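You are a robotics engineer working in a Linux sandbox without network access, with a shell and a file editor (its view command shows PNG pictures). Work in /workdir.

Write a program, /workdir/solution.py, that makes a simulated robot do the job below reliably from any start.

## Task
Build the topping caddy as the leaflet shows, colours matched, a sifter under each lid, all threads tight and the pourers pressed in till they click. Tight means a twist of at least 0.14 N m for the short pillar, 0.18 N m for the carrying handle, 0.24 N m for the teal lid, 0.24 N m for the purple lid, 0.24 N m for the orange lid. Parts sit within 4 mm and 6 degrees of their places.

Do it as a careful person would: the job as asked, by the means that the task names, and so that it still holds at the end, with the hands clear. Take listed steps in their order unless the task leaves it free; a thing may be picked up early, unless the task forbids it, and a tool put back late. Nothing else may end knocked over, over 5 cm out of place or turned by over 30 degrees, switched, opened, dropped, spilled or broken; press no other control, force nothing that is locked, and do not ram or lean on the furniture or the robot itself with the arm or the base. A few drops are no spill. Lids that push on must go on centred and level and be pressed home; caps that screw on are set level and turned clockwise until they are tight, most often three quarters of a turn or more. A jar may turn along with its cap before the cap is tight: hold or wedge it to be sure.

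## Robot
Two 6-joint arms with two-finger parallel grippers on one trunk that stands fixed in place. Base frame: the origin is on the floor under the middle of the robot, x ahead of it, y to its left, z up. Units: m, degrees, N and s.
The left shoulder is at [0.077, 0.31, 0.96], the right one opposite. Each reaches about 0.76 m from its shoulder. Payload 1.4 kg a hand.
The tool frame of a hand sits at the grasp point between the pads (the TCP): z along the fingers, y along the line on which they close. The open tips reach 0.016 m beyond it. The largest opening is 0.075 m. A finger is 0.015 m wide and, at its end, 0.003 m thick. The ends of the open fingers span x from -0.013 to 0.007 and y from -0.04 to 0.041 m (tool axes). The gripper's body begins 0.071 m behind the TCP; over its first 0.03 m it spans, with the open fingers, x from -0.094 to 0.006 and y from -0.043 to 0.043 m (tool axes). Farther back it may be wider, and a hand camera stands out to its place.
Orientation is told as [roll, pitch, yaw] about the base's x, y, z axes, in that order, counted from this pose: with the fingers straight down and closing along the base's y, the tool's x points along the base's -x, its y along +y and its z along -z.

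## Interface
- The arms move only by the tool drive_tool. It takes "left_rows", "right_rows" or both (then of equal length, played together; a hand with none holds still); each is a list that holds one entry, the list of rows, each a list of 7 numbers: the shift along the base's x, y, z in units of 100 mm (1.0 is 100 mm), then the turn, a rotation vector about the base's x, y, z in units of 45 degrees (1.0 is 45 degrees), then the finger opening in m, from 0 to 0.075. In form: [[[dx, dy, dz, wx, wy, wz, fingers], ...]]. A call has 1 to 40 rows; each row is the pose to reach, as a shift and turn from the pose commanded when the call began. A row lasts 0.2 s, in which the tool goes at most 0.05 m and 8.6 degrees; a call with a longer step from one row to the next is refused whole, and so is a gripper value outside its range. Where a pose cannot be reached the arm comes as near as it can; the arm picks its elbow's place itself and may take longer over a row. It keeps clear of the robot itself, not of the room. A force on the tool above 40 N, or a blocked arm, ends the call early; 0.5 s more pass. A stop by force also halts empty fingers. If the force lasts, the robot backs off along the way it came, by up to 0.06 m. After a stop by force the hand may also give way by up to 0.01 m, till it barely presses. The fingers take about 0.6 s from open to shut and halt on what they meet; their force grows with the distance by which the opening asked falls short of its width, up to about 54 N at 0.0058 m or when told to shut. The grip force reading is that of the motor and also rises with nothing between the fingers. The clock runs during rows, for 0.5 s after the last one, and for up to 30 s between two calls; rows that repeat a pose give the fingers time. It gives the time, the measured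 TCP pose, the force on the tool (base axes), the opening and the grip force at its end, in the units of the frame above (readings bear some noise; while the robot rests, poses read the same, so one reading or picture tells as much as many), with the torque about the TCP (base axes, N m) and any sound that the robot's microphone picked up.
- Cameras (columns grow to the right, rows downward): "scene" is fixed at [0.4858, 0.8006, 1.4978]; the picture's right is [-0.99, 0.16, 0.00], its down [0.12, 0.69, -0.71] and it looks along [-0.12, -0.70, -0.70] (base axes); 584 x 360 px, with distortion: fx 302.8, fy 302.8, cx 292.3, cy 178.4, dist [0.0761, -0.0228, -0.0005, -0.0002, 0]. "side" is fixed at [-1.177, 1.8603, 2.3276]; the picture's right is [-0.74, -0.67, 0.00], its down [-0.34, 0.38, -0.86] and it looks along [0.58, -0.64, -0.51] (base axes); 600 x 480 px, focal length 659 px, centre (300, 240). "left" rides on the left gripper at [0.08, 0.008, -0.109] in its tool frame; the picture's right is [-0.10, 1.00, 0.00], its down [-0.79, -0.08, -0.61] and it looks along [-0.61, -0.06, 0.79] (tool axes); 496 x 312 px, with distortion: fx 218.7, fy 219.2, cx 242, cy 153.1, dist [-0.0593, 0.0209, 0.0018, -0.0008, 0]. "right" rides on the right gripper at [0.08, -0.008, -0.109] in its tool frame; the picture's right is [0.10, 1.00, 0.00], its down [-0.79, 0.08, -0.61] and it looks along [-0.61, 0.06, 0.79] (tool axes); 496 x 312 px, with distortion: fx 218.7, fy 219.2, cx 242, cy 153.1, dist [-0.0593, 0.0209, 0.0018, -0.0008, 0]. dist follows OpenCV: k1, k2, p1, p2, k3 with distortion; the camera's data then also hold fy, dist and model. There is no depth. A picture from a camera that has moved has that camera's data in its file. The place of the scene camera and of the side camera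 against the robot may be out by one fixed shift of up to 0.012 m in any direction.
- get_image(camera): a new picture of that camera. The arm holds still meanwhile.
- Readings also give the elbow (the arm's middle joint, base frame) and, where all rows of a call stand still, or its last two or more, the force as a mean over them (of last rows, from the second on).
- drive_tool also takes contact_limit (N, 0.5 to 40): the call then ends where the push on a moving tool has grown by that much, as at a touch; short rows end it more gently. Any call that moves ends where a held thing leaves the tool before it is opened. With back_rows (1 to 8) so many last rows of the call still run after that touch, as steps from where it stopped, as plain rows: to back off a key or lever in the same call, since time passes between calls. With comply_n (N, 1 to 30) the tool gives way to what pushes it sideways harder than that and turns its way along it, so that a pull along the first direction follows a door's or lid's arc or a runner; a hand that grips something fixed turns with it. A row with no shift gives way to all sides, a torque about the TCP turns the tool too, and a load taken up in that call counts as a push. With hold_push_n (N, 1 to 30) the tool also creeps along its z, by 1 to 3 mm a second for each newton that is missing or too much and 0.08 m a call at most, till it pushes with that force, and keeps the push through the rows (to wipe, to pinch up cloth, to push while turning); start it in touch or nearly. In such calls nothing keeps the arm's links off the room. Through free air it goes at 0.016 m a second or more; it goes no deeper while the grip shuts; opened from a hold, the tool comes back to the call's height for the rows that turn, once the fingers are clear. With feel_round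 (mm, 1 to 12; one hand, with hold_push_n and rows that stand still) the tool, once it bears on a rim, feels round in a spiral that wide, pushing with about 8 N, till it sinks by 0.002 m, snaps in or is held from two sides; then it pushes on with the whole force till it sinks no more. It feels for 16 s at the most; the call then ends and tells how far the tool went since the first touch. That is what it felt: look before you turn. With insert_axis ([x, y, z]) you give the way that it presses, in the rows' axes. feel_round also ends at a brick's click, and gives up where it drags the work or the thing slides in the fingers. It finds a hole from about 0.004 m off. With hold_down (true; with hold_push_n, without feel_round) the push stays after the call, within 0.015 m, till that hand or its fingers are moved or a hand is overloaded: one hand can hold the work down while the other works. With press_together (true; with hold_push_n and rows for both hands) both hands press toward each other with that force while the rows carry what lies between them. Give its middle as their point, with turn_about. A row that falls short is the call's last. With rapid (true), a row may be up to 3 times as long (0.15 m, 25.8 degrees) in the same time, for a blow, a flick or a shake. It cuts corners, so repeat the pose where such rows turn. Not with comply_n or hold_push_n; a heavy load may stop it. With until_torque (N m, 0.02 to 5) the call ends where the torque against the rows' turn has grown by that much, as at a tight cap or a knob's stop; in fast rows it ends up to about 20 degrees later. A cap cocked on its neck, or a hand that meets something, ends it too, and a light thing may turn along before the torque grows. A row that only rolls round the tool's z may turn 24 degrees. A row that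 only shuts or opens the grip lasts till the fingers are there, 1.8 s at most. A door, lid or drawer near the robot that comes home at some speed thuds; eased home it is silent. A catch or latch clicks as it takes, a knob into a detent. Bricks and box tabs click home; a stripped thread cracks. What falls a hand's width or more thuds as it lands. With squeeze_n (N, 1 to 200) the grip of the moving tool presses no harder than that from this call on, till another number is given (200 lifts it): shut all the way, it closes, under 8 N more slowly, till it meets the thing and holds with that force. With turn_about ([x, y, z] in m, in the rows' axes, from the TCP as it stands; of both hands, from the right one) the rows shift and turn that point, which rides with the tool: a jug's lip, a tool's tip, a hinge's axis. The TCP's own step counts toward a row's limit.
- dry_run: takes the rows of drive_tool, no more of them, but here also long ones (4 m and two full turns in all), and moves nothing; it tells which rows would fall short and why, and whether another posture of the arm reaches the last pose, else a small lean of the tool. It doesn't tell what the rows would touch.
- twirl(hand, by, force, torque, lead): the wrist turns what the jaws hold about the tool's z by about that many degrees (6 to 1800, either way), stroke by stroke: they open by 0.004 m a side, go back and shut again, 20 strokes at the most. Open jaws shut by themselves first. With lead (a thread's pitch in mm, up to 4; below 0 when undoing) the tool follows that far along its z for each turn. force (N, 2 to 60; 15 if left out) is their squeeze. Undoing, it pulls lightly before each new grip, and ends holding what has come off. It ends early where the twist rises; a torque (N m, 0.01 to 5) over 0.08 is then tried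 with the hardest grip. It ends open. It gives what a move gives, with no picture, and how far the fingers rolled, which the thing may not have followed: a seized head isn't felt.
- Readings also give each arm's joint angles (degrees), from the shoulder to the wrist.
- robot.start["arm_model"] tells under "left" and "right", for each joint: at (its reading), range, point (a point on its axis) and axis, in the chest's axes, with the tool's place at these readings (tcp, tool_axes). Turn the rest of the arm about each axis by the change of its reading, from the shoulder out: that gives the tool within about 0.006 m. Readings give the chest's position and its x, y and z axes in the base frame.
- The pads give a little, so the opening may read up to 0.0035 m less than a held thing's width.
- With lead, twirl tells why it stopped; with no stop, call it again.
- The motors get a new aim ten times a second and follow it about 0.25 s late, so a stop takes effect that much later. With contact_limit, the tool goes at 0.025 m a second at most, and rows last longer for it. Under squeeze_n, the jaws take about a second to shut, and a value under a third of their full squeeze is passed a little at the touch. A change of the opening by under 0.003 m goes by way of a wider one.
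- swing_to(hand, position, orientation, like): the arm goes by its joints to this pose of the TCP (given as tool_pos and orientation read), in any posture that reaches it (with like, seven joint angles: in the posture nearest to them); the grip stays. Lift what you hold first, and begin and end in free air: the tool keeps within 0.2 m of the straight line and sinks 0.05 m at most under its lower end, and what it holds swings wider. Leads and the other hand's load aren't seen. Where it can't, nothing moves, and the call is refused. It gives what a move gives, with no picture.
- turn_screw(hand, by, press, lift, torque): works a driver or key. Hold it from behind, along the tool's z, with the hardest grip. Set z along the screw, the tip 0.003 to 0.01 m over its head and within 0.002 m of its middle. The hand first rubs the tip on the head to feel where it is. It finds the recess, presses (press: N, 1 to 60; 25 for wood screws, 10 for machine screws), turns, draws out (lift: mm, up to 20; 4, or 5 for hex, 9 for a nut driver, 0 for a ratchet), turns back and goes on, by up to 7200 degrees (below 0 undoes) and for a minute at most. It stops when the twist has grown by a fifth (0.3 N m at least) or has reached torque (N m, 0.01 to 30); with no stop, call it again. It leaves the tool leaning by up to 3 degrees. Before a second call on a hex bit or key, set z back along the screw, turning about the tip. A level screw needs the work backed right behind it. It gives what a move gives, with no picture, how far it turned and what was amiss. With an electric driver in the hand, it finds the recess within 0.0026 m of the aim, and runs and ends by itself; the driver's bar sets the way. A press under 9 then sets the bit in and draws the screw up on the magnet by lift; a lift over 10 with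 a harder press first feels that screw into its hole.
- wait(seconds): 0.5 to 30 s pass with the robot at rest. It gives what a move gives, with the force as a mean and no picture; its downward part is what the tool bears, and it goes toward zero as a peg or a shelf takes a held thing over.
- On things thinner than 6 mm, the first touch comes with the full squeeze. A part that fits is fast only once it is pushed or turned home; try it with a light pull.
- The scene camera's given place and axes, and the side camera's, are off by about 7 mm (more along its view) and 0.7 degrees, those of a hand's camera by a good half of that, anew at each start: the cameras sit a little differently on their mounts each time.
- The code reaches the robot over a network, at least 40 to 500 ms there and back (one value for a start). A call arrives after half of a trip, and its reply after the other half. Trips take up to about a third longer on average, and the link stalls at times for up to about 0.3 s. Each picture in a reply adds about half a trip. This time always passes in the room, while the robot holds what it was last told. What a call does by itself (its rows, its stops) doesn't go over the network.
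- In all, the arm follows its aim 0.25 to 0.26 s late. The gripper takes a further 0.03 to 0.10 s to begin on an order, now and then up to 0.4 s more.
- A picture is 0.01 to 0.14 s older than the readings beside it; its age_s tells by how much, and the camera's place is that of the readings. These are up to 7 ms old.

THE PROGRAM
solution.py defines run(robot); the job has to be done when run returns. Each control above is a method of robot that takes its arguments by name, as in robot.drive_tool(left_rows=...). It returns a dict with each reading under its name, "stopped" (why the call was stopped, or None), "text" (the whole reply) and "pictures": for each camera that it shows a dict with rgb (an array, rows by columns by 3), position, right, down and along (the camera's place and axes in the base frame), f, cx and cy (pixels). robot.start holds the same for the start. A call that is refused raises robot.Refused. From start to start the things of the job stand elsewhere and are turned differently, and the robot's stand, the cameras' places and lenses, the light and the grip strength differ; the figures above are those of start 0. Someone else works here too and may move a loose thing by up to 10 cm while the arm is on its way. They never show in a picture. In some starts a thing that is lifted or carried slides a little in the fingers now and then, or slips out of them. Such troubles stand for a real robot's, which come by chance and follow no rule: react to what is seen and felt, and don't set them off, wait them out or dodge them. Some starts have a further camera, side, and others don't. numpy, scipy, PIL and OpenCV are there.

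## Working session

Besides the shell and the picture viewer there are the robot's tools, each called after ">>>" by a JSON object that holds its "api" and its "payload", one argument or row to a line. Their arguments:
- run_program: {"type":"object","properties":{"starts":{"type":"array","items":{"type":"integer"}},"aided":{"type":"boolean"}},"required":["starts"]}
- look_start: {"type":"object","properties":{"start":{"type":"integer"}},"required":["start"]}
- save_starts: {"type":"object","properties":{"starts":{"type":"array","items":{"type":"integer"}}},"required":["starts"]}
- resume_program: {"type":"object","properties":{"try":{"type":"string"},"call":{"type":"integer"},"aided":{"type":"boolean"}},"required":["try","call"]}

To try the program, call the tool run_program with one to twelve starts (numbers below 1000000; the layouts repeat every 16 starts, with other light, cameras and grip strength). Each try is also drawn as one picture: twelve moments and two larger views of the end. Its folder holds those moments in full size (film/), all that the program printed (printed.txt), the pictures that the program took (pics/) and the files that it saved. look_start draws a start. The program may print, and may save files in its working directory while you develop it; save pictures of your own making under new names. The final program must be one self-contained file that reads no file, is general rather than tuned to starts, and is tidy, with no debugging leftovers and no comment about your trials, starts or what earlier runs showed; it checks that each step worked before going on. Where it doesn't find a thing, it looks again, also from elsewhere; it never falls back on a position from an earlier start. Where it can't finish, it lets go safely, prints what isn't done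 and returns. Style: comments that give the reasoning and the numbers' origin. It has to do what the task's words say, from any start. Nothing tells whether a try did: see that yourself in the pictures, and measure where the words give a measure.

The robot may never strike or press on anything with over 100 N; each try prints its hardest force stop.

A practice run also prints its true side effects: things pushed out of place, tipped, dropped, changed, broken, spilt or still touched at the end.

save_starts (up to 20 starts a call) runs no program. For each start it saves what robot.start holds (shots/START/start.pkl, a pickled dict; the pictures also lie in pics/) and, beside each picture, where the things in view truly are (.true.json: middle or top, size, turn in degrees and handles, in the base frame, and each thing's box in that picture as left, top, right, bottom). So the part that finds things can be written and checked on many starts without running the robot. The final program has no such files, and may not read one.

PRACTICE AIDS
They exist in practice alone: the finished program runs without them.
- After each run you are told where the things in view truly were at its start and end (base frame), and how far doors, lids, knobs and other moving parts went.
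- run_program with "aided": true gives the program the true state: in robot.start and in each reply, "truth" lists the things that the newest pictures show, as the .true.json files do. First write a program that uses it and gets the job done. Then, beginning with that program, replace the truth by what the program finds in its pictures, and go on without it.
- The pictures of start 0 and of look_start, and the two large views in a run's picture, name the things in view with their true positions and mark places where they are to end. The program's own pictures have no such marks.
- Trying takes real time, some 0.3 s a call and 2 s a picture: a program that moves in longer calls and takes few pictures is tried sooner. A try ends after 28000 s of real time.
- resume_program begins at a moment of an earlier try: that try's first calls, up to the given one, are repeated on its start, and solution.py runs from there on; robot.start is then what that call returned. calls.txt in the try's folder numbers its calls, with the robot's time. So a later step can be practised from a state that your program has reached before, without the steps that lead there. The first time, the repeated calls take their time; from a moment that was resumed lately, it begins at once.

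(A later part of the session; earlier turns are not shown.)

```bash
cd /workdir; ls -la . src dev; wc -l src/*.py; cat src/a_math.py src/b_shapes.py
```

```text
.:
total 52
drwxr-xr-x 10 agent agent 4096 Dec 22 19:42 .
drwxr-xr-x 22 root  root  4096 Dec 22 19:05 ..
drwxr-xr-x  2 agent agent 4096 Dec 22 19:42 __pycache__
drwxr-xr-x  3 agent agent 4096 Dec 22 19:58 dev
-rw-r--r--  1 agent agent 1100 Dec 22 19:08 mont.py
drwxr-xr-x  2 agent agent 4096 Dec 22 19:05 pics
drwxr-xr-x  9 agent agent 4096 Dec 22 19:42 runs
drwxr-xr-x 18 agent agent 4096 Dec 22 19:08 shots
-rw-r--r--  1 agent agent  300 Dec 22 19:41 solution.py
drwxr-xr-x  2 agent agent 4096 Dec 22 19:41 src
drwxr-xr-x  3 agent agent 4096 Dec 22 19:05 start0
-rw-r--r--  1 agent agent  936 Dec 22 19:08 tr.py
drwxr-xr-x  2 agent agent 4096 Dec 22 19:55 v

dev:
total 608
drwxr-xr-x  3 agent agent   4096 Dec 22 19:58 .
drwxr-xr-x 10 agent agent   4096 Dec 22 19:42 ..
drwxr-xr-x  2 agent agent   4096 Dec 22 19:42 __pycache__
-rw-r--r--  1 agent agent    538 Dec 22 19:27 c0.py
-rw-r--r--  1 agent agent    732 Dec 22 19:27 c1.py
-rw-r--r--  1 agent agent   1426 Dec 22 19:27 c2.py
-rw-r--r--  1 agent agent   3474 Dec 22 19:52 cal.py
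-rw-r--r--  1 agent agent    745 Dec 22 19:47 cal2.py
-rw-r--r--  1 agent agent  92512 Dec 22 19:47 cal3.pkl
-rw-r--r--  1 agent agent   3271 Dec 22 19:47 cal3.py
-rw-r--r--  1 agent agent   2638 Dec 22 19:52 cal4.py
-rw-r--r--  1 agent agent   1012 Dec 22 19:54 cal5.py
-rw-r--r--  1 agent agent  27317 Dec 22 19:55 cal_006_start0.pkl
-rw-r--r--  1 agent agent  25529 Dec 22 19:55 cal_006_start3.pkl
-rw-r--r--  1 agent agent  23312 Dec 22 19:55 cal_006_start7.pkl
-rw-r--r--  1 agent agent    357 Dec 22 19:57 ed.py
-rw-r--r--  1 agent agent   1533 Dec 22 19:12 ex1.py
-rw-r--r--  1 agent agent   1117 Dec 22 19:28 f1.py
-rw-r--r--  1 agent agent   3189 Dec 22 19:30 f2.py
-rw-r--r--  1 agent agent   1991 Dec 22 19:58 feas.py
-rw-r--r--  1 agent agent    784 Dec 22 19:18 g1.py
-rw-r--r--  1 agent agent 310735 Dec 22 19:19 g2.pkl
-rw-r--r--  1 agent agent   3127 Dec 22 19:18 g2.py
-rw-r--r--  1 agent agent   1112 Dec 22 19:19 g3.py
-rw-r--r--  1 agent agent    259 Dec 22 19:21 g4.py
-rw-r--r--  1 agent agent   1387 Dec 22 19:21 g5.py
-rw-r--r--  1 agent agent   1922 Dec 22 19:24 g6.py
-rw-r--r--  1 agent agent   1243 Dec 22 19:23 k1.py
-rw-r--r--  1 agent agent   2051 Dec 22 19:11 kin.py
-rw-r--r--  1 agent agent   2489 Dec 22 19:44 lib.py
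-rw-r--r--  1 agent agent   2311 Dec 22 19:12 lib0.py
-rw-r--r--  1 agent agent      0 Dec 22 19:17 m.sh
-rw-r--r--  1 agent agent    457 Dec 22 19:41 mk.py
-rw-r--r--  1 agent agent    860 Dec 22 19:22 q0.py
-rw-r--r--  1 agent agent    645 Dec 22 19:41 rec.py
-rw-r--r--  1 agent agent   1031 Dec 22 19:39 t1.py
-rw-r--r--  1 agent agent    892 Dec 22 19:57 t2.py
-rw-r--r--  1 agent agent   3199 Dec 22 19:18 v0.py
-rw-r--r--  1 agent agent   1238 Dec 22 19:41 x1.py

src:
total 84
drwxr-xr-x  2 agent agent  4096 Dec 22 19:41 .
drwxr-xr-x 10 agent agent  4096 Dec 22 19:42 ..
-rw-r--r--  1 agent agent  2964 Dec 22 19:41 a_math.py
-rw-r--r--  1 agent agent 15351 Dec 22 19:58 b_shapes.py
-rw-r--r--  1 agent agent  3890 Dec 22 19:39 c_belief.py
-rw-r--r--  1 agent agent  9087 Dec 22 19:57 d_arm.py
-rw-r--r--  1 agent agent 14275 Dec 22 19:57 e_view.py
-rw-r--r--  1 agent agent  8596 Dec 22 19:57 f_bench.py
-rw-r--r--  1 agent agent 10253 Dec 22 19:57 g_motion.py
  118 src/a_math.py
  299 src/b_shapes.py
   97 src/c_belief.py
  174 src/d_arm.py
  253 src/e_view.py
  166 src/f_bench.py
  189 src/g_motion.py
 1296 total
"""Builds the topping caddy with two soft arms and their hand cameras."""
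from itertools import product

import cv2
import numpy as np
from scipy.sparse.csgraph import dijkstra
from scipy.spatial import ConvexHull

MM = 0.001
DEG = np.pi / 180
TABLE = 0.74                                # height of the bench top
X, Y, Z = np.eye(3)
FINGERS_DOWN = np.diag([-1.0, 1.0, -1.0])   # tool axes at orientation [0, 0, 0]


# ------------------------------------------------------------------ geometry

def length(v):
    return float(np.linalg.norm(v))


def unit(v):
    return v / (np.linalg.norm(v, axis=-1, keepdims=True) + 1e-12)


def skew(v):
    return np.array([[0, -v[2], v[1]], [v[2], 0, -v[0]], [-v[1], v[0], 0]])


def rot(v):
    """Rotation matrix of a rotation vector."""
    return cv2.Rodrigues(np.array(v, float))[0]


def rotvec(R):
    v = np.array([R[2, 1] - R[1, 2], R[0, 2] - R[2, 0], R[1, 0] - R[0, 1]]) / 2
    sine, cosine = length(v), (np.trace(R) - 1) / 2
    if sine < 1e-6:
        return v if cosine > 0 else cv2.Rodrigues(np.array(R))[0].ravel()
    return v * np.arctan2(sine, cosine) / sine


def squared_up(axes):
    """The rotation matrix nearest to three rounded axes."""
    u, _, vt = np.linalg.svd(np.array(axes, float).T)
    return u @ vt


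def pose(p=(0, 0, 0), R=np.eye(3)):
    T = np.eye(4)
    T[:3, :3], T[:3, 3] = R, p
    return T


def inverse(T):
    return pose(-T[:3, :3].T @ T[:3, 3], T[:3, :3].T)


def apply(T, points):
    return points @ T[:3, :3].T + T[:3, 3]


def nudged(T, d):
    """T shifted by d[:3] and turned about its own origin by d[3:], in its parent's axes."""
    return pose(T[:3, 3] + d[:3], rot(d[3:6]) @ T[:3, :3])


def shifted(T, v):
    return pose(T[:3, 3] + v, T[:3, :3])


def turned(T, point, w):
    """T turned by the rotation vector w about a point."""
    R = rot(w)
    return pose(point + R @ (T[:3, 3] - point), R @ T[:3, :3])


def difference(A, B):
    """The nudge that takes B to A."""
    return np.concatenate([A[:3, 3] - B[:3, 3], rotvec(A[:3, :3] @ B[:3, :3].T)])


def lever(arm):
    """Carries a nudge over to a point that lies `arm` away on the same body."""
    M = np.eye(6)
    M[:3, 3:] = -skew(arm)
    return M


def both(R):
    return np.kron(np.eye(2), R)


def yaw_of(T):
    return np.arctan2(T[1, 0], T[0, 0])


def tilt_of(T):
    return np.arccos(np.clip(T[2, 2], -1, 1))


def wrap(angle, period=2 * np.pi):
    return (angle + period / 2) % period - period / 2


def upright(p, yaw=0.0):
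    return pose(p, rot(Z * yaw))


def hand_pose(p, heading, lean):
    """Tool pose with a level closing line, the fingers leaning from straight down toward `heading`."""
    return pose(p, rot(Z * heading) @ rot(-Y * lean) @ FINGERS_DOWN)


def spread(across, along, tilt, spin):
    """Standard deviations of a pose, from mm and degrees, with z as its axis."""
    return np.array([across * MM, across * MM, along * MM, tilt * DEG, tilt * DEG, spin * DEG])


# -------------------------------------------------------------------- shapes
# A solid answers two questions in its own frame: how far points are from it, and whether it
# lies between an eye and those points. It also lists the edges that an eye sees of it, each
# as (points, tangents, outward directions, material on the inner side).

EDGE_STEP = 2.0 * MM    # about 3 pixels at grasping distance, so that samples are independent


def circle(centre, radius):
    a = np.linspace(0, 2 * np.pi, max(8, int(2 * np.pi * radius / EDGE_STEP)), endpoint=False)
    out = np.stack([np.cos(a), np.sin(a), 0 * a], 1)
    return centre + radius * out, np.stack([-out[:, 1], out[:, 0], 0 * a], 1), out


def line(a, b, outward, step=EDGE_STEP):
    n = max(1, round(length(b - a) / step))
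    t = (np.arange(n)[:, None] + 0.5) / n
    return a + t * (b - a), np.tile(unit(b - a), (n, 1)), np.tile(outward, (n, 1))


class Lathe:
    """A solid of revolution: (radius, height, material up to the next point) in mm, bottom to top."""

    def __init__(self, *profile):
        self.rz = np.array([p[:2] for p in profile], float) * MM
        self.material = [p[2] if len(p) > 2 else None for p in profile]
        step = unit(np.diff(self.rz, axis=0))
        self.normal = np.stack([step[:, 1], -step[:, 0]], 1)
        rising = step[:, 1] > 0.01
        self.r0, self.z0 = self.rz[:-1][rising].T
        self.r1, self.z1 = self.rz[1:][rising].T

    def distance(self, P):
        r, z = np.hypot(P[:, :1], P[:, 1:2]), P[:, 2:]
        slope = (self.r1 - self.r0) / (self.z1 - self.z0)
        side = (r - self.r0 - slope * (np.clip(z, self.z0, self.z1) - self.z0)) / np.hypot(1, slope)
        end = np.maximum(self.z0 - z, z - self.z1)
        return np.where((side > 0) & (end > 0), np.hypot(side, end), np.maximum(side, end)).min(1)

    def hides(self, eye, P, grow):
        d = P - eye
        dz = np.where(np.abs(d[:, 2:]) < 1e-6, 1e-6, d[:, 2:])
        ta, tb = (self.z0 - grow - eye[2]) / dz, (self.z1 + grow - eye[2]) / dz
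        lo, hi = np.maximum(np.minimum(ta, tb), 0), np.minimum(np.maximum(ta, tb), 1)
        slope = (self.r1 - self.r0) / (self.z1 - self.z0)
        r, dr = self.r0 + grow + slope * (eye[2] - self.z0), slope * dz
        # Along a ray, (distance from the axis)^2 - (the cone's radius)^2 is a parabola.
        a = (d[:, :2] ** 2).sum(1, keepdims=True) - dr ** 2
        b = d[:, :2] @ eye[:2, None] - r * dr
        c = eye[:2] @ eye[:2] - r ** 2
        least = np.min([a * t * t + 2 * b * t + c for t in (lo, hi, np.clip(-b / (a + 1e-12), lo, hi))], 0)
        return ((lo < hi) & (least < 0) & (self.z1 - self.z0 > -2 * grow)).any(1)

    def edges(self, eye):
        far, bearing = np.hypot(eye[0], eye[1]), np.arctan2(eye[1], eye[0])
        for i, (nr, nz) in enumerate(self.normal):
            (r, z), (r1, z1), material = self.rz[i], self.rz[i + 1], self.material[i]
            grazing = (nr * r - nz * (eye[2] - z)) / (nr * far + 1e-12)
            if material and nr > 0 and abs(grazing) < 1:
                for a in bearing + np.arccos(grazing) * np.array([-1, 1]):
                    out = np.array([np.cos(a), np.sin(a), 0])
                    yield *line(r * out + z * Z, r1 * out + z1 * Z, nr * out + nz * Z), material
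            mr, mz = self.normal[i - 1]
            if i and material and self.material[i - 1] and mr * nz - mz * nr > 0:
                P, T, out = circle(z * Z, r)
                below, above = mr * out + mz * Z, nr * out + nz * Z
                keep = (((eye - P) * below).sum(1) > 0) != (((eye - P) * above).sum(1) > 0)
                yield P[keep], T[keep], (below + above)[keep], material


class Prism:
    """An upright convex prism (corners counter-clockwise, mm), perhaps with round holes."""

    def __init__(self, corners, z0, z1, material, holes=(), bore=0.0, floor=None):
        self.corners = np.c_[np.array(corners) * MM, np.zeros(len(corners))]
        self.next = np.roll(self.corners, -1, 0)
        self.normal = np.cross(unit(self.next - self.corners), Z)
        self.offset = (self.normal * self.corners).sum(1)
        self.z0, self.z1, self.material = z0 * MM, z1 * MM, material
        self.holes, self.bore = np.array(holes).reshape(-1, 2), bore * MM
        self.floor = -1.0 if floor is None else floor * MM

    def outside(self, P):
        """Distance from the prism's outline, seen from above."""
        d = (P @ self.normal.T - self.offset).max(1)
        if self.bore:
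            inside = self.bore - np.linalg.norm(P[:, None, :2] - self.holes, axis=2).min(1)
            d = np.maximum(d, np.minimum(inside, P[:, 2] - self.floor))
        return d

    def distance(self, P):
        return np.maximum(self.outside(P), np.maximum(self.z0 - P[:, 2], P[:, 2] - self.z1))

    def hides(self, eye, P, grow):
        hidden = np.zeros(len(P), bool)
        for z in np.linspace(self.z0 - grow, self.z1 + grow, 4):
            t = (z - eye[2]) / (P[:, 2] - eye[2] + 1e-9)
            hidden |= (t > 0) & (t < 1) & (self.outside(eye + t[:, None] * (P - eye)) < grow)
        return hidden

    def edges(self, eye):
        front = self.normal @ eye > self.offset
        step = EDGE_STEP * (2 if self.bore else 1)
        for i, (a, b, n) in enumerate(zip(self.corners, self.next, self.normal)):
            if front[i] != front[i - 1]:
                yield *line(a + self.z0 * Z, a + self.z1 * Z, n + self.normal[i - 1]), self.material
            for z, up in ((self.z0, -1), (self.z1, 1)):
                # A block with blind pockets stands on the bench; shadow blurs its lower edges.
                if front[i] != (up * (eye[2] - z) > 0) and (up > 0 or self.floor < 0):
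                    yield *line(a + z * Z, b + z * Z, n + up * Z, step), self.material
        for hole in self.holes:
            for z, up in ((self.z0, -1), (self.z1, 1)):
                P, T, out = circle(np.r_[hole, z], self.bore)
                if self.floor < 0:
                    keep = (((P - eye) * out).sum(1) > 0) != (up * (eye[2] - z) > 0)
                    yield P[keep], T[keep], (up * Z - out)[keep], self.material
                elif up > 0:        # a pocket's wall is darker than the top, so the whole rim shows
                    yield P, T, -out, 'rim'


class Mark:
    """A flat round patch of colour (mm) that faces up."""

    def __init__(self, centre, radius, material):
        self.ring, self.material = circle(np.array(centre) * MM, radius * MM), material

    def distance(self, P):
        return np.ones(len(P))

    def hides(self, eye, P, grow):
        return np.zeros(len(P), bool)

    def edges(self, eye):
        up = eye - self.ring[0][0]
        if up[2] > 0.25 * length(up):       # at a flatter angle it melts into its surroundings
            yield *self.ring, self.material


class Dots(Mark):
    """Small dark holes in a flat top (mm). Each is sampled at its middle, across four directions."""

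    def __init__(self, centres):
        a = np.tile(np.arange(4) * 45 * DEG, len(centres))[:, None]
        # The long tangents keep these samples from being thinned out.
        self.ring = np.repeat(centres, 4, 0) * MM, 20 * (np.cos(a) * Y - np.sin(a) * X), np.cos(a) * X + np.sin(a) * Y + 9 * Z
        self.material = 'hole'


def skin(solid, low, high, step, seeds=np.zeros((0, 3))):
    """Points on a solid's surface, about `step` apart, for collision checks."""
    fine = step / 4
    grid = np.stack(np.meshgrid(*[np.linspace(a, b, int((b - a) / fine) + 2) for a, b in zip(low, high)]), -1).reshape(-1, 3)
    depth = solid.distance(grid)
    on = (depth < 1e-4) & (depth > -fine)
    # Of the points in each cell, the one farthest from the middle is kept: it marks an edge if there is one.
    points = grid[on][np.argsort(-np.linalg.norm((grid[on] - (low + high) / 2) / (high - low), axis=1))]
    return np.vstack([seeds, points[np.unique(np.round(points / step), axis=0, return_index=True)[1]]])


class Hull:
    """The convex hull of some points (mm)."""

    def __init__(self, corners, step=12):
        self.corners = np.array(corners, float) * MM
        hull = ConvexHull(self.corners)
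        planes = np.unique(hull.equations.round(7), axis=0)
        self.normal, self.offset = planes[:, :3], -planes[:, 3]
        self.centre = self.corners.mean(0)
        self.size = np.linalg.norm(self.corners - self.centre, axis=1).max()
        self.skin = skin(self, self.corners.min(0), self.corners.max(0), step * MM, self.corners)

    def distance(self, P):
        return (P @ self.normal.T - self.offset).max(1)

    def hides(self, eye, P, grow):
        room, rate = self.offset + grow - self.normal @ eye, (P - eye) @ self.normal.T
        t = room / np.where(np.abs(rate) < 1e-9, 1e-9, rate)
        return np.where(rate < 0, t, 0).max(1).clip(0) < np.where(rate >= 0, t, 1).min(1).clip(None, 1)


def box(xs, ys, zs, step=14):
    return Hull([(x, y, z) for x in xs for y in ys for z in zs], step)


class Shape:
    """A part's solids. Its main material shows at the height `anchor`. One that is not round may have probes:
    (point, material, whether that material shows there)."""

    def __init__(self, kind, radius, height, material, anchor, solids, symmetry=None, probes=()):
        self.kind, self.material, self.solids, self.probes = kind, material, solids, probes
        self.radius, self.height, self.anchor = radius * MM, height * MM, anchor * MM
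        self.symmetry = symmetry and symmetry * DEG     # None: the same all round
        self.centre, self.size = Z * self.height / 2, np.hypot(self.radius, self.height / 2)
        reach = self.radius * (X + Y)
        self.skin = skin(self, -reach, reach + Z * self.height, np.clip(self.radius / 3, 6 * MM, 16 * MM))

    def distance(self, P):
        return np.min([s.distance(P) for s in self.solids], 0)

    def footprint(self, P):
        """How far points are from the shape as seen from above, holes left out."""
        if self.symmetry and self.radius > 0.05:
            return np.linalg.norm(np.maximum(np.abs(P[:, :2]) - np.abs(self.skin[:, :2]).max(0), 0), axis=1)
        return np.hypot(P[:, 0], P[:, 1]) - self.radius

    def hides(self, eye, P, grow):
        return np.any([s.hides(eye, P, grow) for s in self.solids], 0)

    def edges(self, eye):
        P, T, out, material = join([e for s in self.solids for e in s.edges(eye)])
        keep = ~self.hides(eye, P + 0.5 * MM * unit(out), -0.3 * MM)
        return P[keep], T[keep], out[keep], material[keep]


def join(edges):
    return (*(np.vstack([e[i] for e in edges]) for i in range(3)),
            np.concatenate([np.full(len(e[0]), MATERIALS.index(e[3])) for e in edges]))


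# Sizes in mm, measured by fitting these models to close-up pictures of the parts.
OILS, SPICES = ('yellow', 'red', 'green'), ('orange', 'purple', 'teal')
MATERIALS = (*OILS, *SPICES, 'wood', 'rim', 'black', 'steel', 'hole')
# The base's x runs along the two rows and its y from the shakers' row to the cruets' row.
POCKETS = {'green': (-78, 52), 'red': (0, 52), 'yellow': (78, 52),
           'teal': (-78, -52), 'purple': (0, -52), 'orange': (78, -52)}
BOARD = np.array([(116, 88), (-116, 88), (-116, -88), (116, -88)])
HOLES = np.array(list(POCKETS.values())) * MM
BASE_TOP, POCKET_FLOOR, STUD_TOP = 23, 11, 34

BASE = Shape('base', 146, STUD_TOP, 'wood', BASE_TOP, [
    Prism(BOARD * 0.998, 0, BASE_TOP, 'wood', HOLES, 24.9, POCKET_FLOOR),
    Lathe((3, BASE_TOP), (3, STUD_TOP)),
    *[Mark((*xy, 11.4), 17.9, colour) for colour, xy in POCKETS.items()]], 360,
    [(np.r_[xy, 11.4] * MM, colour, 1) for colour, xy in POCKETS.items()]
    + [(np.array([x, y, BASE_TOP]) * MM, 'wood', 1) for x in (-39, 39) for y in (-60, 60)])
PLATE = Shape('plate', 146, 22, 'black', 4, [
    Prism(BOARD, 0, 4, 'black', HOLES, 25.5),
    Lathe((15, 4), (15, 22))], 180,
    [(np.r_[hole, 0], 'black', 0) for hole in HOLES]
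    + [(np.array([x, y, 4]) * MM, 'black', 1) for x, y in ((-39, 60), (39, 60), (-39, -60), (39, -60), (-100, 0), (100, 0))])
PILLAR = Shape('pillar', 13, 57, 'steel', 18, [
    Prism([(12.8 * np.cos(a), 12.8 * np.sin(a)) for a in np.arange(6) * 60 * DEG], 0, 26, 'steel'),
    Lathe((2.9, 26, 'steel'), (2.9, 56, 'steel'), (2, 57, 'steel'), (0, 57))], 60)
HANDLE = Shape('handle', 16, 134, 'wood', 118, [
    Lathe((0, 0), (12, 0), (12, 14), (10.3, 14, 'wood'), (8.7, 95, 'wood'), (15.7, 108.5, 'wood'), (15.7, 126, 'wood'),
          (7.6, 133.4, 'wood'), (0, 133.4))])
SIFTER_DOTS = np.array([(0, 0, 18)] + [(9.5 * np.cos(a * DEG), 9.5 * np.sin(a * DEG), 18) for a in (0, 60, 120, 180, 300)])
SIFTER = Shape('sifter', 21, 18, 'hole', 18, [
    Lathe((0, 0), (17.5, 0), (17.5, 8, 'steel'), (21, 8, 'steel'), (21, 16.7, 'steel'), (20, 18, 'steel'), (0, 18)),
    Dots(SIFTER_DOTS)], 360, [(dot * MM, 'hole', 1) for dot in SIFTER_DOTS])


def cruet_shape(c):     # the label, from 55 to 80 mm, has no contrast against the bench
    return Shape('cruet', 23.5, 135, c, 110, [
        Lathe((0, 0, c), (21.4, 0, c), (22.4, 1, c), (22.8, 55), (23, 80, c), (23, 93, c), (19.5, 102, c),
              (11.6, 114.5, c), (11.6, 133.5, c), (11, 134.3, c), (0, 134.3))])


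def pourer_shape(c):
    return Shape('pourer', 13, 60, c, 17, [
        Lathe((0, 0), (8, 0), (8, 14, c), (12.6, 14, c), (12.6, 27, c), (7, 27), (4.5, 33, 'steel'), (2.7, 59),
              (0, 59))])


def shaker_shape(c):
    return Shape('shaker', 23.5, 88, c, 84, [
        Lathe((0, 0, c), (21.6, 0, c), (22.6, 1, c), (22.8, 42), (23, 66, c), (23, 76, c), (21.7, 77.5, c),
              (21.6, 86.5, c), (21, 87.4, c), (0, 87.4))])


def lid_shape(c):
    return Shape('lid', 26, 22, c, 12, [Lathe((0, 0, c), (25.7, 0, c), (25.9, 21, c), (25.4, 22, c), (0, 22))])


# The gripper in its tool frame, measured in pictures taken by the other hand. A finger is told
# by its sections (z, x from, x to, y from, y to), with y counted outward from its pad.
FINGER = [(16, -6, 7, 0, 2.5), (-6, -24, 7.5, 0.5, 9), (-33, -46, 8, 2, 19), (-50, -93, 8, 3, 29), (-66, -93, 8, 3, 29)]
FINGER_HULLS = [Hull([(x, y, z) for z, x0, x1, y0, y1 in pair for x in (x0, x1) for y in (y0, y1)], step)
                for *pair, step in zip(FINGER, FINGER[1:], (6, 9, 12, 14))]
PALM_HULLS = [box((-94, 6), (-50, 50), (-86, -58)), box((-94, -14), (-30, 30), (-190, -86))]
CAMERA_HULL = box((66, 104), (-22, 22), (-136, -98))
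# A finger's outline as its own camera sees it: up the slanted edge, round the tip, down the back.
FINGER_OUTLINE = np.array([(-41.2, 1.7, -25.5), (-7.8, -0.3, 10.6), (2.85, -0.05, 15.75), (7.5, 1.85, 16.8),
                           (6.9, 7.6, -12.1), (7.2, 14.7, -29.8)]) * MM
FINGER_OUTWARD = np.array([(-1, -1, 0), (0, -1, 1), (1, 0, 1), (1, 1, 0), (1, 1, 0.0)])


def finger_edges(width):
    corners = FINGER_OUTLINE + Y * width / 2
    return join([(*line(a * mirror, b * mirror, out * mirror), 'black') for mirror in (1, X - Y + Z)
                 for a, b, out in zip(corners, corners[1:], FINGER_OUTWARD)])


def hand_solids(side, width):
    """The gripper as (solid, its pose in the tool frame)."""
    fingers = [pose(Y * s * width / 2, np.diag([1.0, s, 1])) for s in (1, -1)]
    return ([(hull, T) for T in fingers for hull in FINGER_HULLS] + [(hull, pose()) for hull in PALM_HULLS]
            + [(CAMERA_HULL, pose(Y * (0.008 if side == 'left' else -0.008)))])
```

```bash
cd /workdir; cat src/c_belief.py src/d_arm.py
```

```text
# -------------------------------------------------------------------- belief
# One Kalman filter holds the errors of both arms, of the cameras' mounts and of every part's
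# pose. A picture only tells where a part is relative to a camera; the filter shares that out.

class Belief:
    def __init__(self):
        self.cov = np.zeros((0, 0))
        self.owners = []

    def add(self, owner, sigma):
        n, m = len(self.cov), len(sigma)
        self.cov = np.pad(self.cov, (0, m))
        self.cov[n:, n:] = np.diag(np.square(sigma))
        self.owners.append(owner)
        return slice(n, n + m)

    def replace(self, slot, J, sigma):
        """The states in `slot` become J times the old state, plus fresh noise."""
        rows = J @ self.cov
        self.cov[slot, :], self.cov[:, slot] = rows, rows.T
        self.cov[slot, slot] = rows @ J.T + np.diag(np.square(sigma))

    def loosen(self, slot, sigma, axes=np.eye(3)):
        self.cov[slot, slot] += both(axes) @ np.diag(np.square(sigma)) @ both(axes).T

    def correct(self, J, before, found, after):
        """J times the state had covariance `before`; it was `found`, with covariance `after`."""
        gain = np.linalg.solve(before, J @ self.cov).T
        self.cov -= gain @ (before - after) @ gain.T
        self.cov = (self.cov + self.cov.T) / 2
        step = gain @ found
        for owner in self.owners:
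            owner.correct(step[owner.slot])

    def observe(self, J, found, sigma):
        """J times the state was measured as `found`, with independent errors `sigma`."""
        before = J @ self.cov @ J.T + 1e-14 * np.eye(len(J))
        gain = before @ np.linalg.inv(before + np.diag(np.square(sigma)))
        self.correct(J, before, gain @ found, before - gain @ before)


class Body:
    """Something with a pose in the room (`world`) that depends on the filter's state (`jacobian`)."""

    def relative_jacobian(self, other):
        if other is None:
            return self.jacobian()
        return self.jacobian() - lever(self.world()[:3, 3] - other.world()[:3, 3]) @ other.jacobian()


class Frame(Body):
    """An uncertain pose, relative to a parent frame or (parent None) to the room."""

    def __init__(self, belief, parent, local, sigma):
        self.belief, self.parent, self.local = belief, parent, local
        self.slot = belief.add(self, sigma)

    def correct(self, step):
        self.local = nudged(self.local, step)

    def world(self):
        return self.parent.world() @ self.local if self.parent else self.local

    def jacobian(self):
        """How the pose in the room is nudged by each of the filter's states."""
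        if self.parent:
            R = self.parent.world()[:3, :3]
            J = lever(R @ self.local[:3, 3]) @ self.parent.jacobian()
        else:
            R, J = np.eye(3), np.zeros((6, len(self.belief.cov)))
        J[:, self.slot] += both(R)
        return J

    def hand_over(self, parent, sigma):
        """From now on it rides with `parent`; the change may have disturbed it by `sigma`."""
        T = parent.world() if parent else np.eye(4)
        J = both(T[:3, :3].T) @ self.relative_jacobian(parent)
        self.parent, self.local = parent, inverse(T) @ self.world()
        self.belief.replace(self.slot, J, sigma)

    def put(self, parent, local, sigma):
        """Forgets what was known and takes it to be at `local`."""
        self.parent, self.local = parent, local
        self.belief.replace(self.slot, np.zeros((6, len(self.belief.cov))), sigma)


class Part(Frame):
    def __init__(self, belief, name, shape, foot=TABLE):
        super().__init__(belief, None, pose(), np.zeros(6))
        self.name, self.shape = name, shape
        self.foot = foot        # the height at which it is laid out
        self.known = False

    def middle(self):
        return apply(self.world(), Z * self.shape.height / 2)



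# ----------------------------------------------------------------------- arm

# Link sizes from robot.start['arm_model'].
SHOULDER, SHOULDER_OFFSET, UPPER_ARM, FOREARM, WRIST = np.array([0.06, 0.3, 0]), 0.02, 0.264, (0.245, 0.060), 0.074
WRIST_IN_TOOL = np.array([-0.044, 0, -0.1663])
GEAR = np.array([80, 80, 80, 10, 10, 10.0])     # N m/rad, from the lag of each joint under load
OPEN = 0.075
# How the true arm differs from its readings, as (usual value, spread). Fitted to camera poses that
# were measured against the parts; this model leaves 0.4 mm and 0.06 degrees unexplained.
ZERO_ERRORS = np.zeros(6), np.array([1.2, 1, 1, 3, 2.5, 2.5]) * DEG
BENDING = np.array([0, .05, .01, .3, .6, 0]) * DEG, np.array([0, .03, .03, .2, .4, 0]) * DEG   # per N m of weight
REST = np.zeros(6), np.array([.06, .06, .08, .1, .1, .1]) * DEG     # new with each REST_RANGE of motion
STAND = np.r_[0, 0, 0, 0, -0.75 * DEG, 0], np.r_[13 * MM, 4 * MM, 4 * MM, 0.3 * DEG, 0.45 * DEG, 0]
REST_RANGE = 15 * DEG
SLACK = np.array([.12, .02, 0, .02, .05, .04]) * DEG    # a joint trails its motor by this much


class Arm(Body):
    """Kinematics of one arm, with what is learned about how its readings err."""

    def __init__(self, belief, side, start):
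        self.belief, self.side, self.sign = belief, side, 1 if side == 'left' else -1
        model = start['arm_model'][side]
        self.limits = np.array([r for r, axis in zip(model['range'], model['axis']) if length(axis)]) * DEG
        self.shoulder = start['chest position'] + SHOULDER * [1, self.sign, 1]

        self.errors, sigma = np.hstack([ZERO_ERRORS, BENDING, REST, STAND])
        self.slot = belief.add(self, sigma)
        self.joints, self.slack = np.zeros(6), np.zeros(6)
        self.read(start)
        self.command = self.reading         # the pose that rows are counted from
        self.lag = np.zeros(6)              # commanded minus read joint angles, in free air
        self.aim = min(self.width, OPEN)
        self.held = None
        self.whites = []

        # The camera's reported place is the tool reading plus the mount, plus a fixed shift.
        picture = start['pictures'][side]
        axes = squared_up([picture[k] for k in ('right', 'down', 'along')])
        self.mount = pose([0.080, 0.0078 * self.sign, -0.1094], self.reading[:3, :3].T @ axes)
        self.camera_shift = picture['position'] - (self.reading @ self.mount)[:3, 3]
        self.camera = Frame(belief, self, self.mount, np.zeros(6))
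        belief.loosen(self.camera.slot, spread(2.5, 5, 0.3, 0.3), self.mount[:3, :3])

    def stand(self):
        return nudged(pose(self.shoulder), self.errors[18:])

    def chain(self, q):
        """Where the tool and the joints truly are at true joint angles q (..., 6)."""
        T, points, _ = self.ideal_chain(q)
        S = self.stand() @ pose(-self.shoulder)
        return S @ T, apply(S, points)

    def solve(self, T):
        """The true joint angles for true tool poses T (..., 4, 4)."""
        return self.ideal_solve(pose(self.shoulder) @ inverse(self.stand()) @ np.asarray(T))

    def ideal_chain(self, q):
        """Tool poses at joint angles q as the robot reckons them, with each joint's point and axis."""
        q1, q2, q3, q4, q5, q6 = np.moveaxis(q[..., None], -2, 0)
        bearing, fore, pitch = -self.sign * q1, q2 + q3 - np.pi / 2, q2 + q3 + q4 - np.pi

        def turn(a, b, angle):
            return np.cos(angle) * a + np.sin(angle) * b, np.cos(angle) * b - np.sin(angle) * a

        out, side = turn(X, Y, bearing)
        (up3, out3), (up4, out4) = turn(Z, out, fore), turn(Z, out, pitch)
        side5, up5 = turn(side, up4, self.sign * (q5 - np.pi / 2))
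        out6, side6 = turn(out4, side5, self.sign * q6)
        p2 = self.shoulder + SHOULDER_OFFSET * out
        p3 = p2 + UPPER_ARM * turn(Z, out, q2)[0]
        p4 = p3 + FOREARM[0] * out3 + FOREARM[1] * up3
        p5 = p4 - WRIST * up4
        T = np.zeros(q.shape[:-1] + (4, 4))
        T[..., :3, :3] = np.stack([-out6, side6, -up5], -1)
        T[..., :3, 3], T[..., 3, 3] = p5 - T[..., :3, :3] @ WRIST_IN_TOOL, 1
        return (T, np.stack([self.shoulder + 0 * out, p2, p3, p4, p5, p5], -2),
                np.stack([-self.sign * Z + 0 * out, side, side, side, self.sign * out4, self.sign * up5], -2))

    def forward(self, q):
        T, points, axes = self.ideal_chain(q)
        return T, np.vstack([np.cross(axes, T[:3, 3] - points).T, axes.T])

    def ideal_solve(self, T):
        """The reverse of `ideal_chain`, elbow up. Out of reach, the elbow is straight."""
        wrist = T[..., :3, 3] + T[..., :3, :3] @ WRIST_IN_TOOL - self.shoulder
        bearing = np.arctan2(wrist[..., 1], wrist[..., 0])
        c, s, R = np.cos(bearing)[..., None], np.sin(bearing)[..., None], T[..., :3, :3] @ FINGERS_DOWN
        out, side = c * R[..., 0, :] + s * R[..., 1, :], c * R[..., 1, :] - s * R[..., 0, :]
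        pitch = np.arctan2(out[..., 2], R[..., 2, 2])
        r = np.hypot(wrist[..., 0], wrist[..., 1]) + WRIST * np.sin(pitch) - SHOULDER_OFFSET
        z = wrist[..., 2] + WRIST * np.cos(pitch)
        fore = np.hypot(*FOREARM)
        bend = np.arccos(np.clip((r * r + z * z - UPPER_ARM ** 2 - fore ** 2) / (2 * UPPER_ARM * fore), -1, 1))
        q2 = np.arctan2(r, z) - np.arctan2(fore * np.sin(bend), UPPER_ARM + fore * np.cos(bend))
        q3 = bend + np.arctan2(FOREARM[1], FOREARM[0])
        return np.stack([-self.sign * bearing, q2, q3, pitch + np.pi - q2 - q3,
                         np.pi / 2 - self.sign * np.arcsin(np.clip(side[..., 2], -1, 1)),
                         self.sign * np.arctan2(side[..., 0], side[..., 1])], -1)

    def room(self, q):
        """How far true joint angles q, and their readings, are from a limit or a straight elbow."""
        low = np.maximum(self.limits[:, 0], np.r_[-np.inf, -np.inf, 24 * DEG, -np.inf, 10 * DEG, -np.inf])
        pair = np.stack([q, self.as_read(q)])
        return np.minimum(pair - low, self.limits[:, 1] - pair).min((0, -1))

    def error_terms(self, q):
        """True minus read joint angles are this matrix times the joints' errors."""
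        T, points, axes = self.ideal_chain(q)
        # Rough masses (kg) at the elbow, the wrist and the palm; the filter learns the scale.
        palm = T[..., :3, 3] + T[..., :3, :3] @ [-0.044, 0, -0.12]
        weight = sum((np.cross(at[..., None, :] - points, -9.8 * kg * Z) * axes).sum(-1) * (np.arange(6) < carriers)
                     for kg, at, carriers in ((1.2, points[..., 2, :], 2), (1.0, points[..., 3, :], 3), (1.0, palm, 6)))
        one = np.ones_like(q)
        return np.concatenate([one, weight, one], -1)[..., None, :] * np.tile(np.eye(6), 3)

    def as_read(self, q):
        """What the joints read when they truly stand at q."""
        return q - self.error_terms(q - self.errors[:6]) @ self.errors[:18] - self.slack

    def correct(self, step):
        self.errors = self.errors + step
        self.state = None

    def now(self):
        if self.state is None:
            terms = self.error_terms(self.joints)
            q = self.joints + terms @ self.errors[:18] + self.slack
            T = self.chain(q)[0]
            self.state = T, np.hstack([self.forward(q)[1] @ terms, lever(T[:3, 3] - self.shoulder)]), q
        return self.state

    def world(self):
        return self.now()[0]

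    def posture(self):
        return self.now()[2]

    def jacobian(self):
        J = np.zeros((6, len(self.belief.cov)))
        J[:, self.slot] = self.now()[1]
        return J

    def bearing(self, point):
        return np.arctan2(point[1] - self.shoulder[1], point[0] - self.shoulder[0])

    def read(self, reply):
        roll, pitch, yaw = np.array(reply[self.side + '_orientation']) * DEG
        self.width = reply[self.side + '_grip_width']
        self.note(pose(reply[self.side + '_tool_pos'], rot(Z * yaw) @ rot(Y * pitch) @ rot(X * roll) @ FINGERS_DOWN))

    def note(self, reading):
        """Takes a new tool reading. It is finer than the joint readings, so the joints follow from it."""
        q = self.ideal_solve(reading)
        self.slack = np.clip(self.slack - (q - self.joints), -SLACK, SLACK)
        keep = np.exp(-np.abs(q - self.joints).max() / REST_RANGE)
        if keep < 0.995:
            rest = slice(self.slot.start + 12, self.slot.start + 18)
            self.errors[12:18] *= keep
            self.belief.replace(rest, keep * np.eye(len(self.belief.cov))[rest], np.sqrt(1 - keep ** 2) * REST[1])
        self.reading, self.joints, self.state = reading, q, None

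    def note_way(self, commands):
        """The side from which each joint came to its end decides where its slack lies."""
        way = self.ideal_solve(np.array(commands))
        for q in way - way[-1]:
            self.slack = np.where(np.abs(q) > 1 * DEG, np.sign(q) * SLACK, self.slack)
        self.state = None

    def note_picture(self, picture):
        axes = squared_up([picture[k] for k in ('right', 'down', 'along')])
        self.note(pose(picture['position'] - self.camera_shift, axes) @ inverse(self.mount))
```

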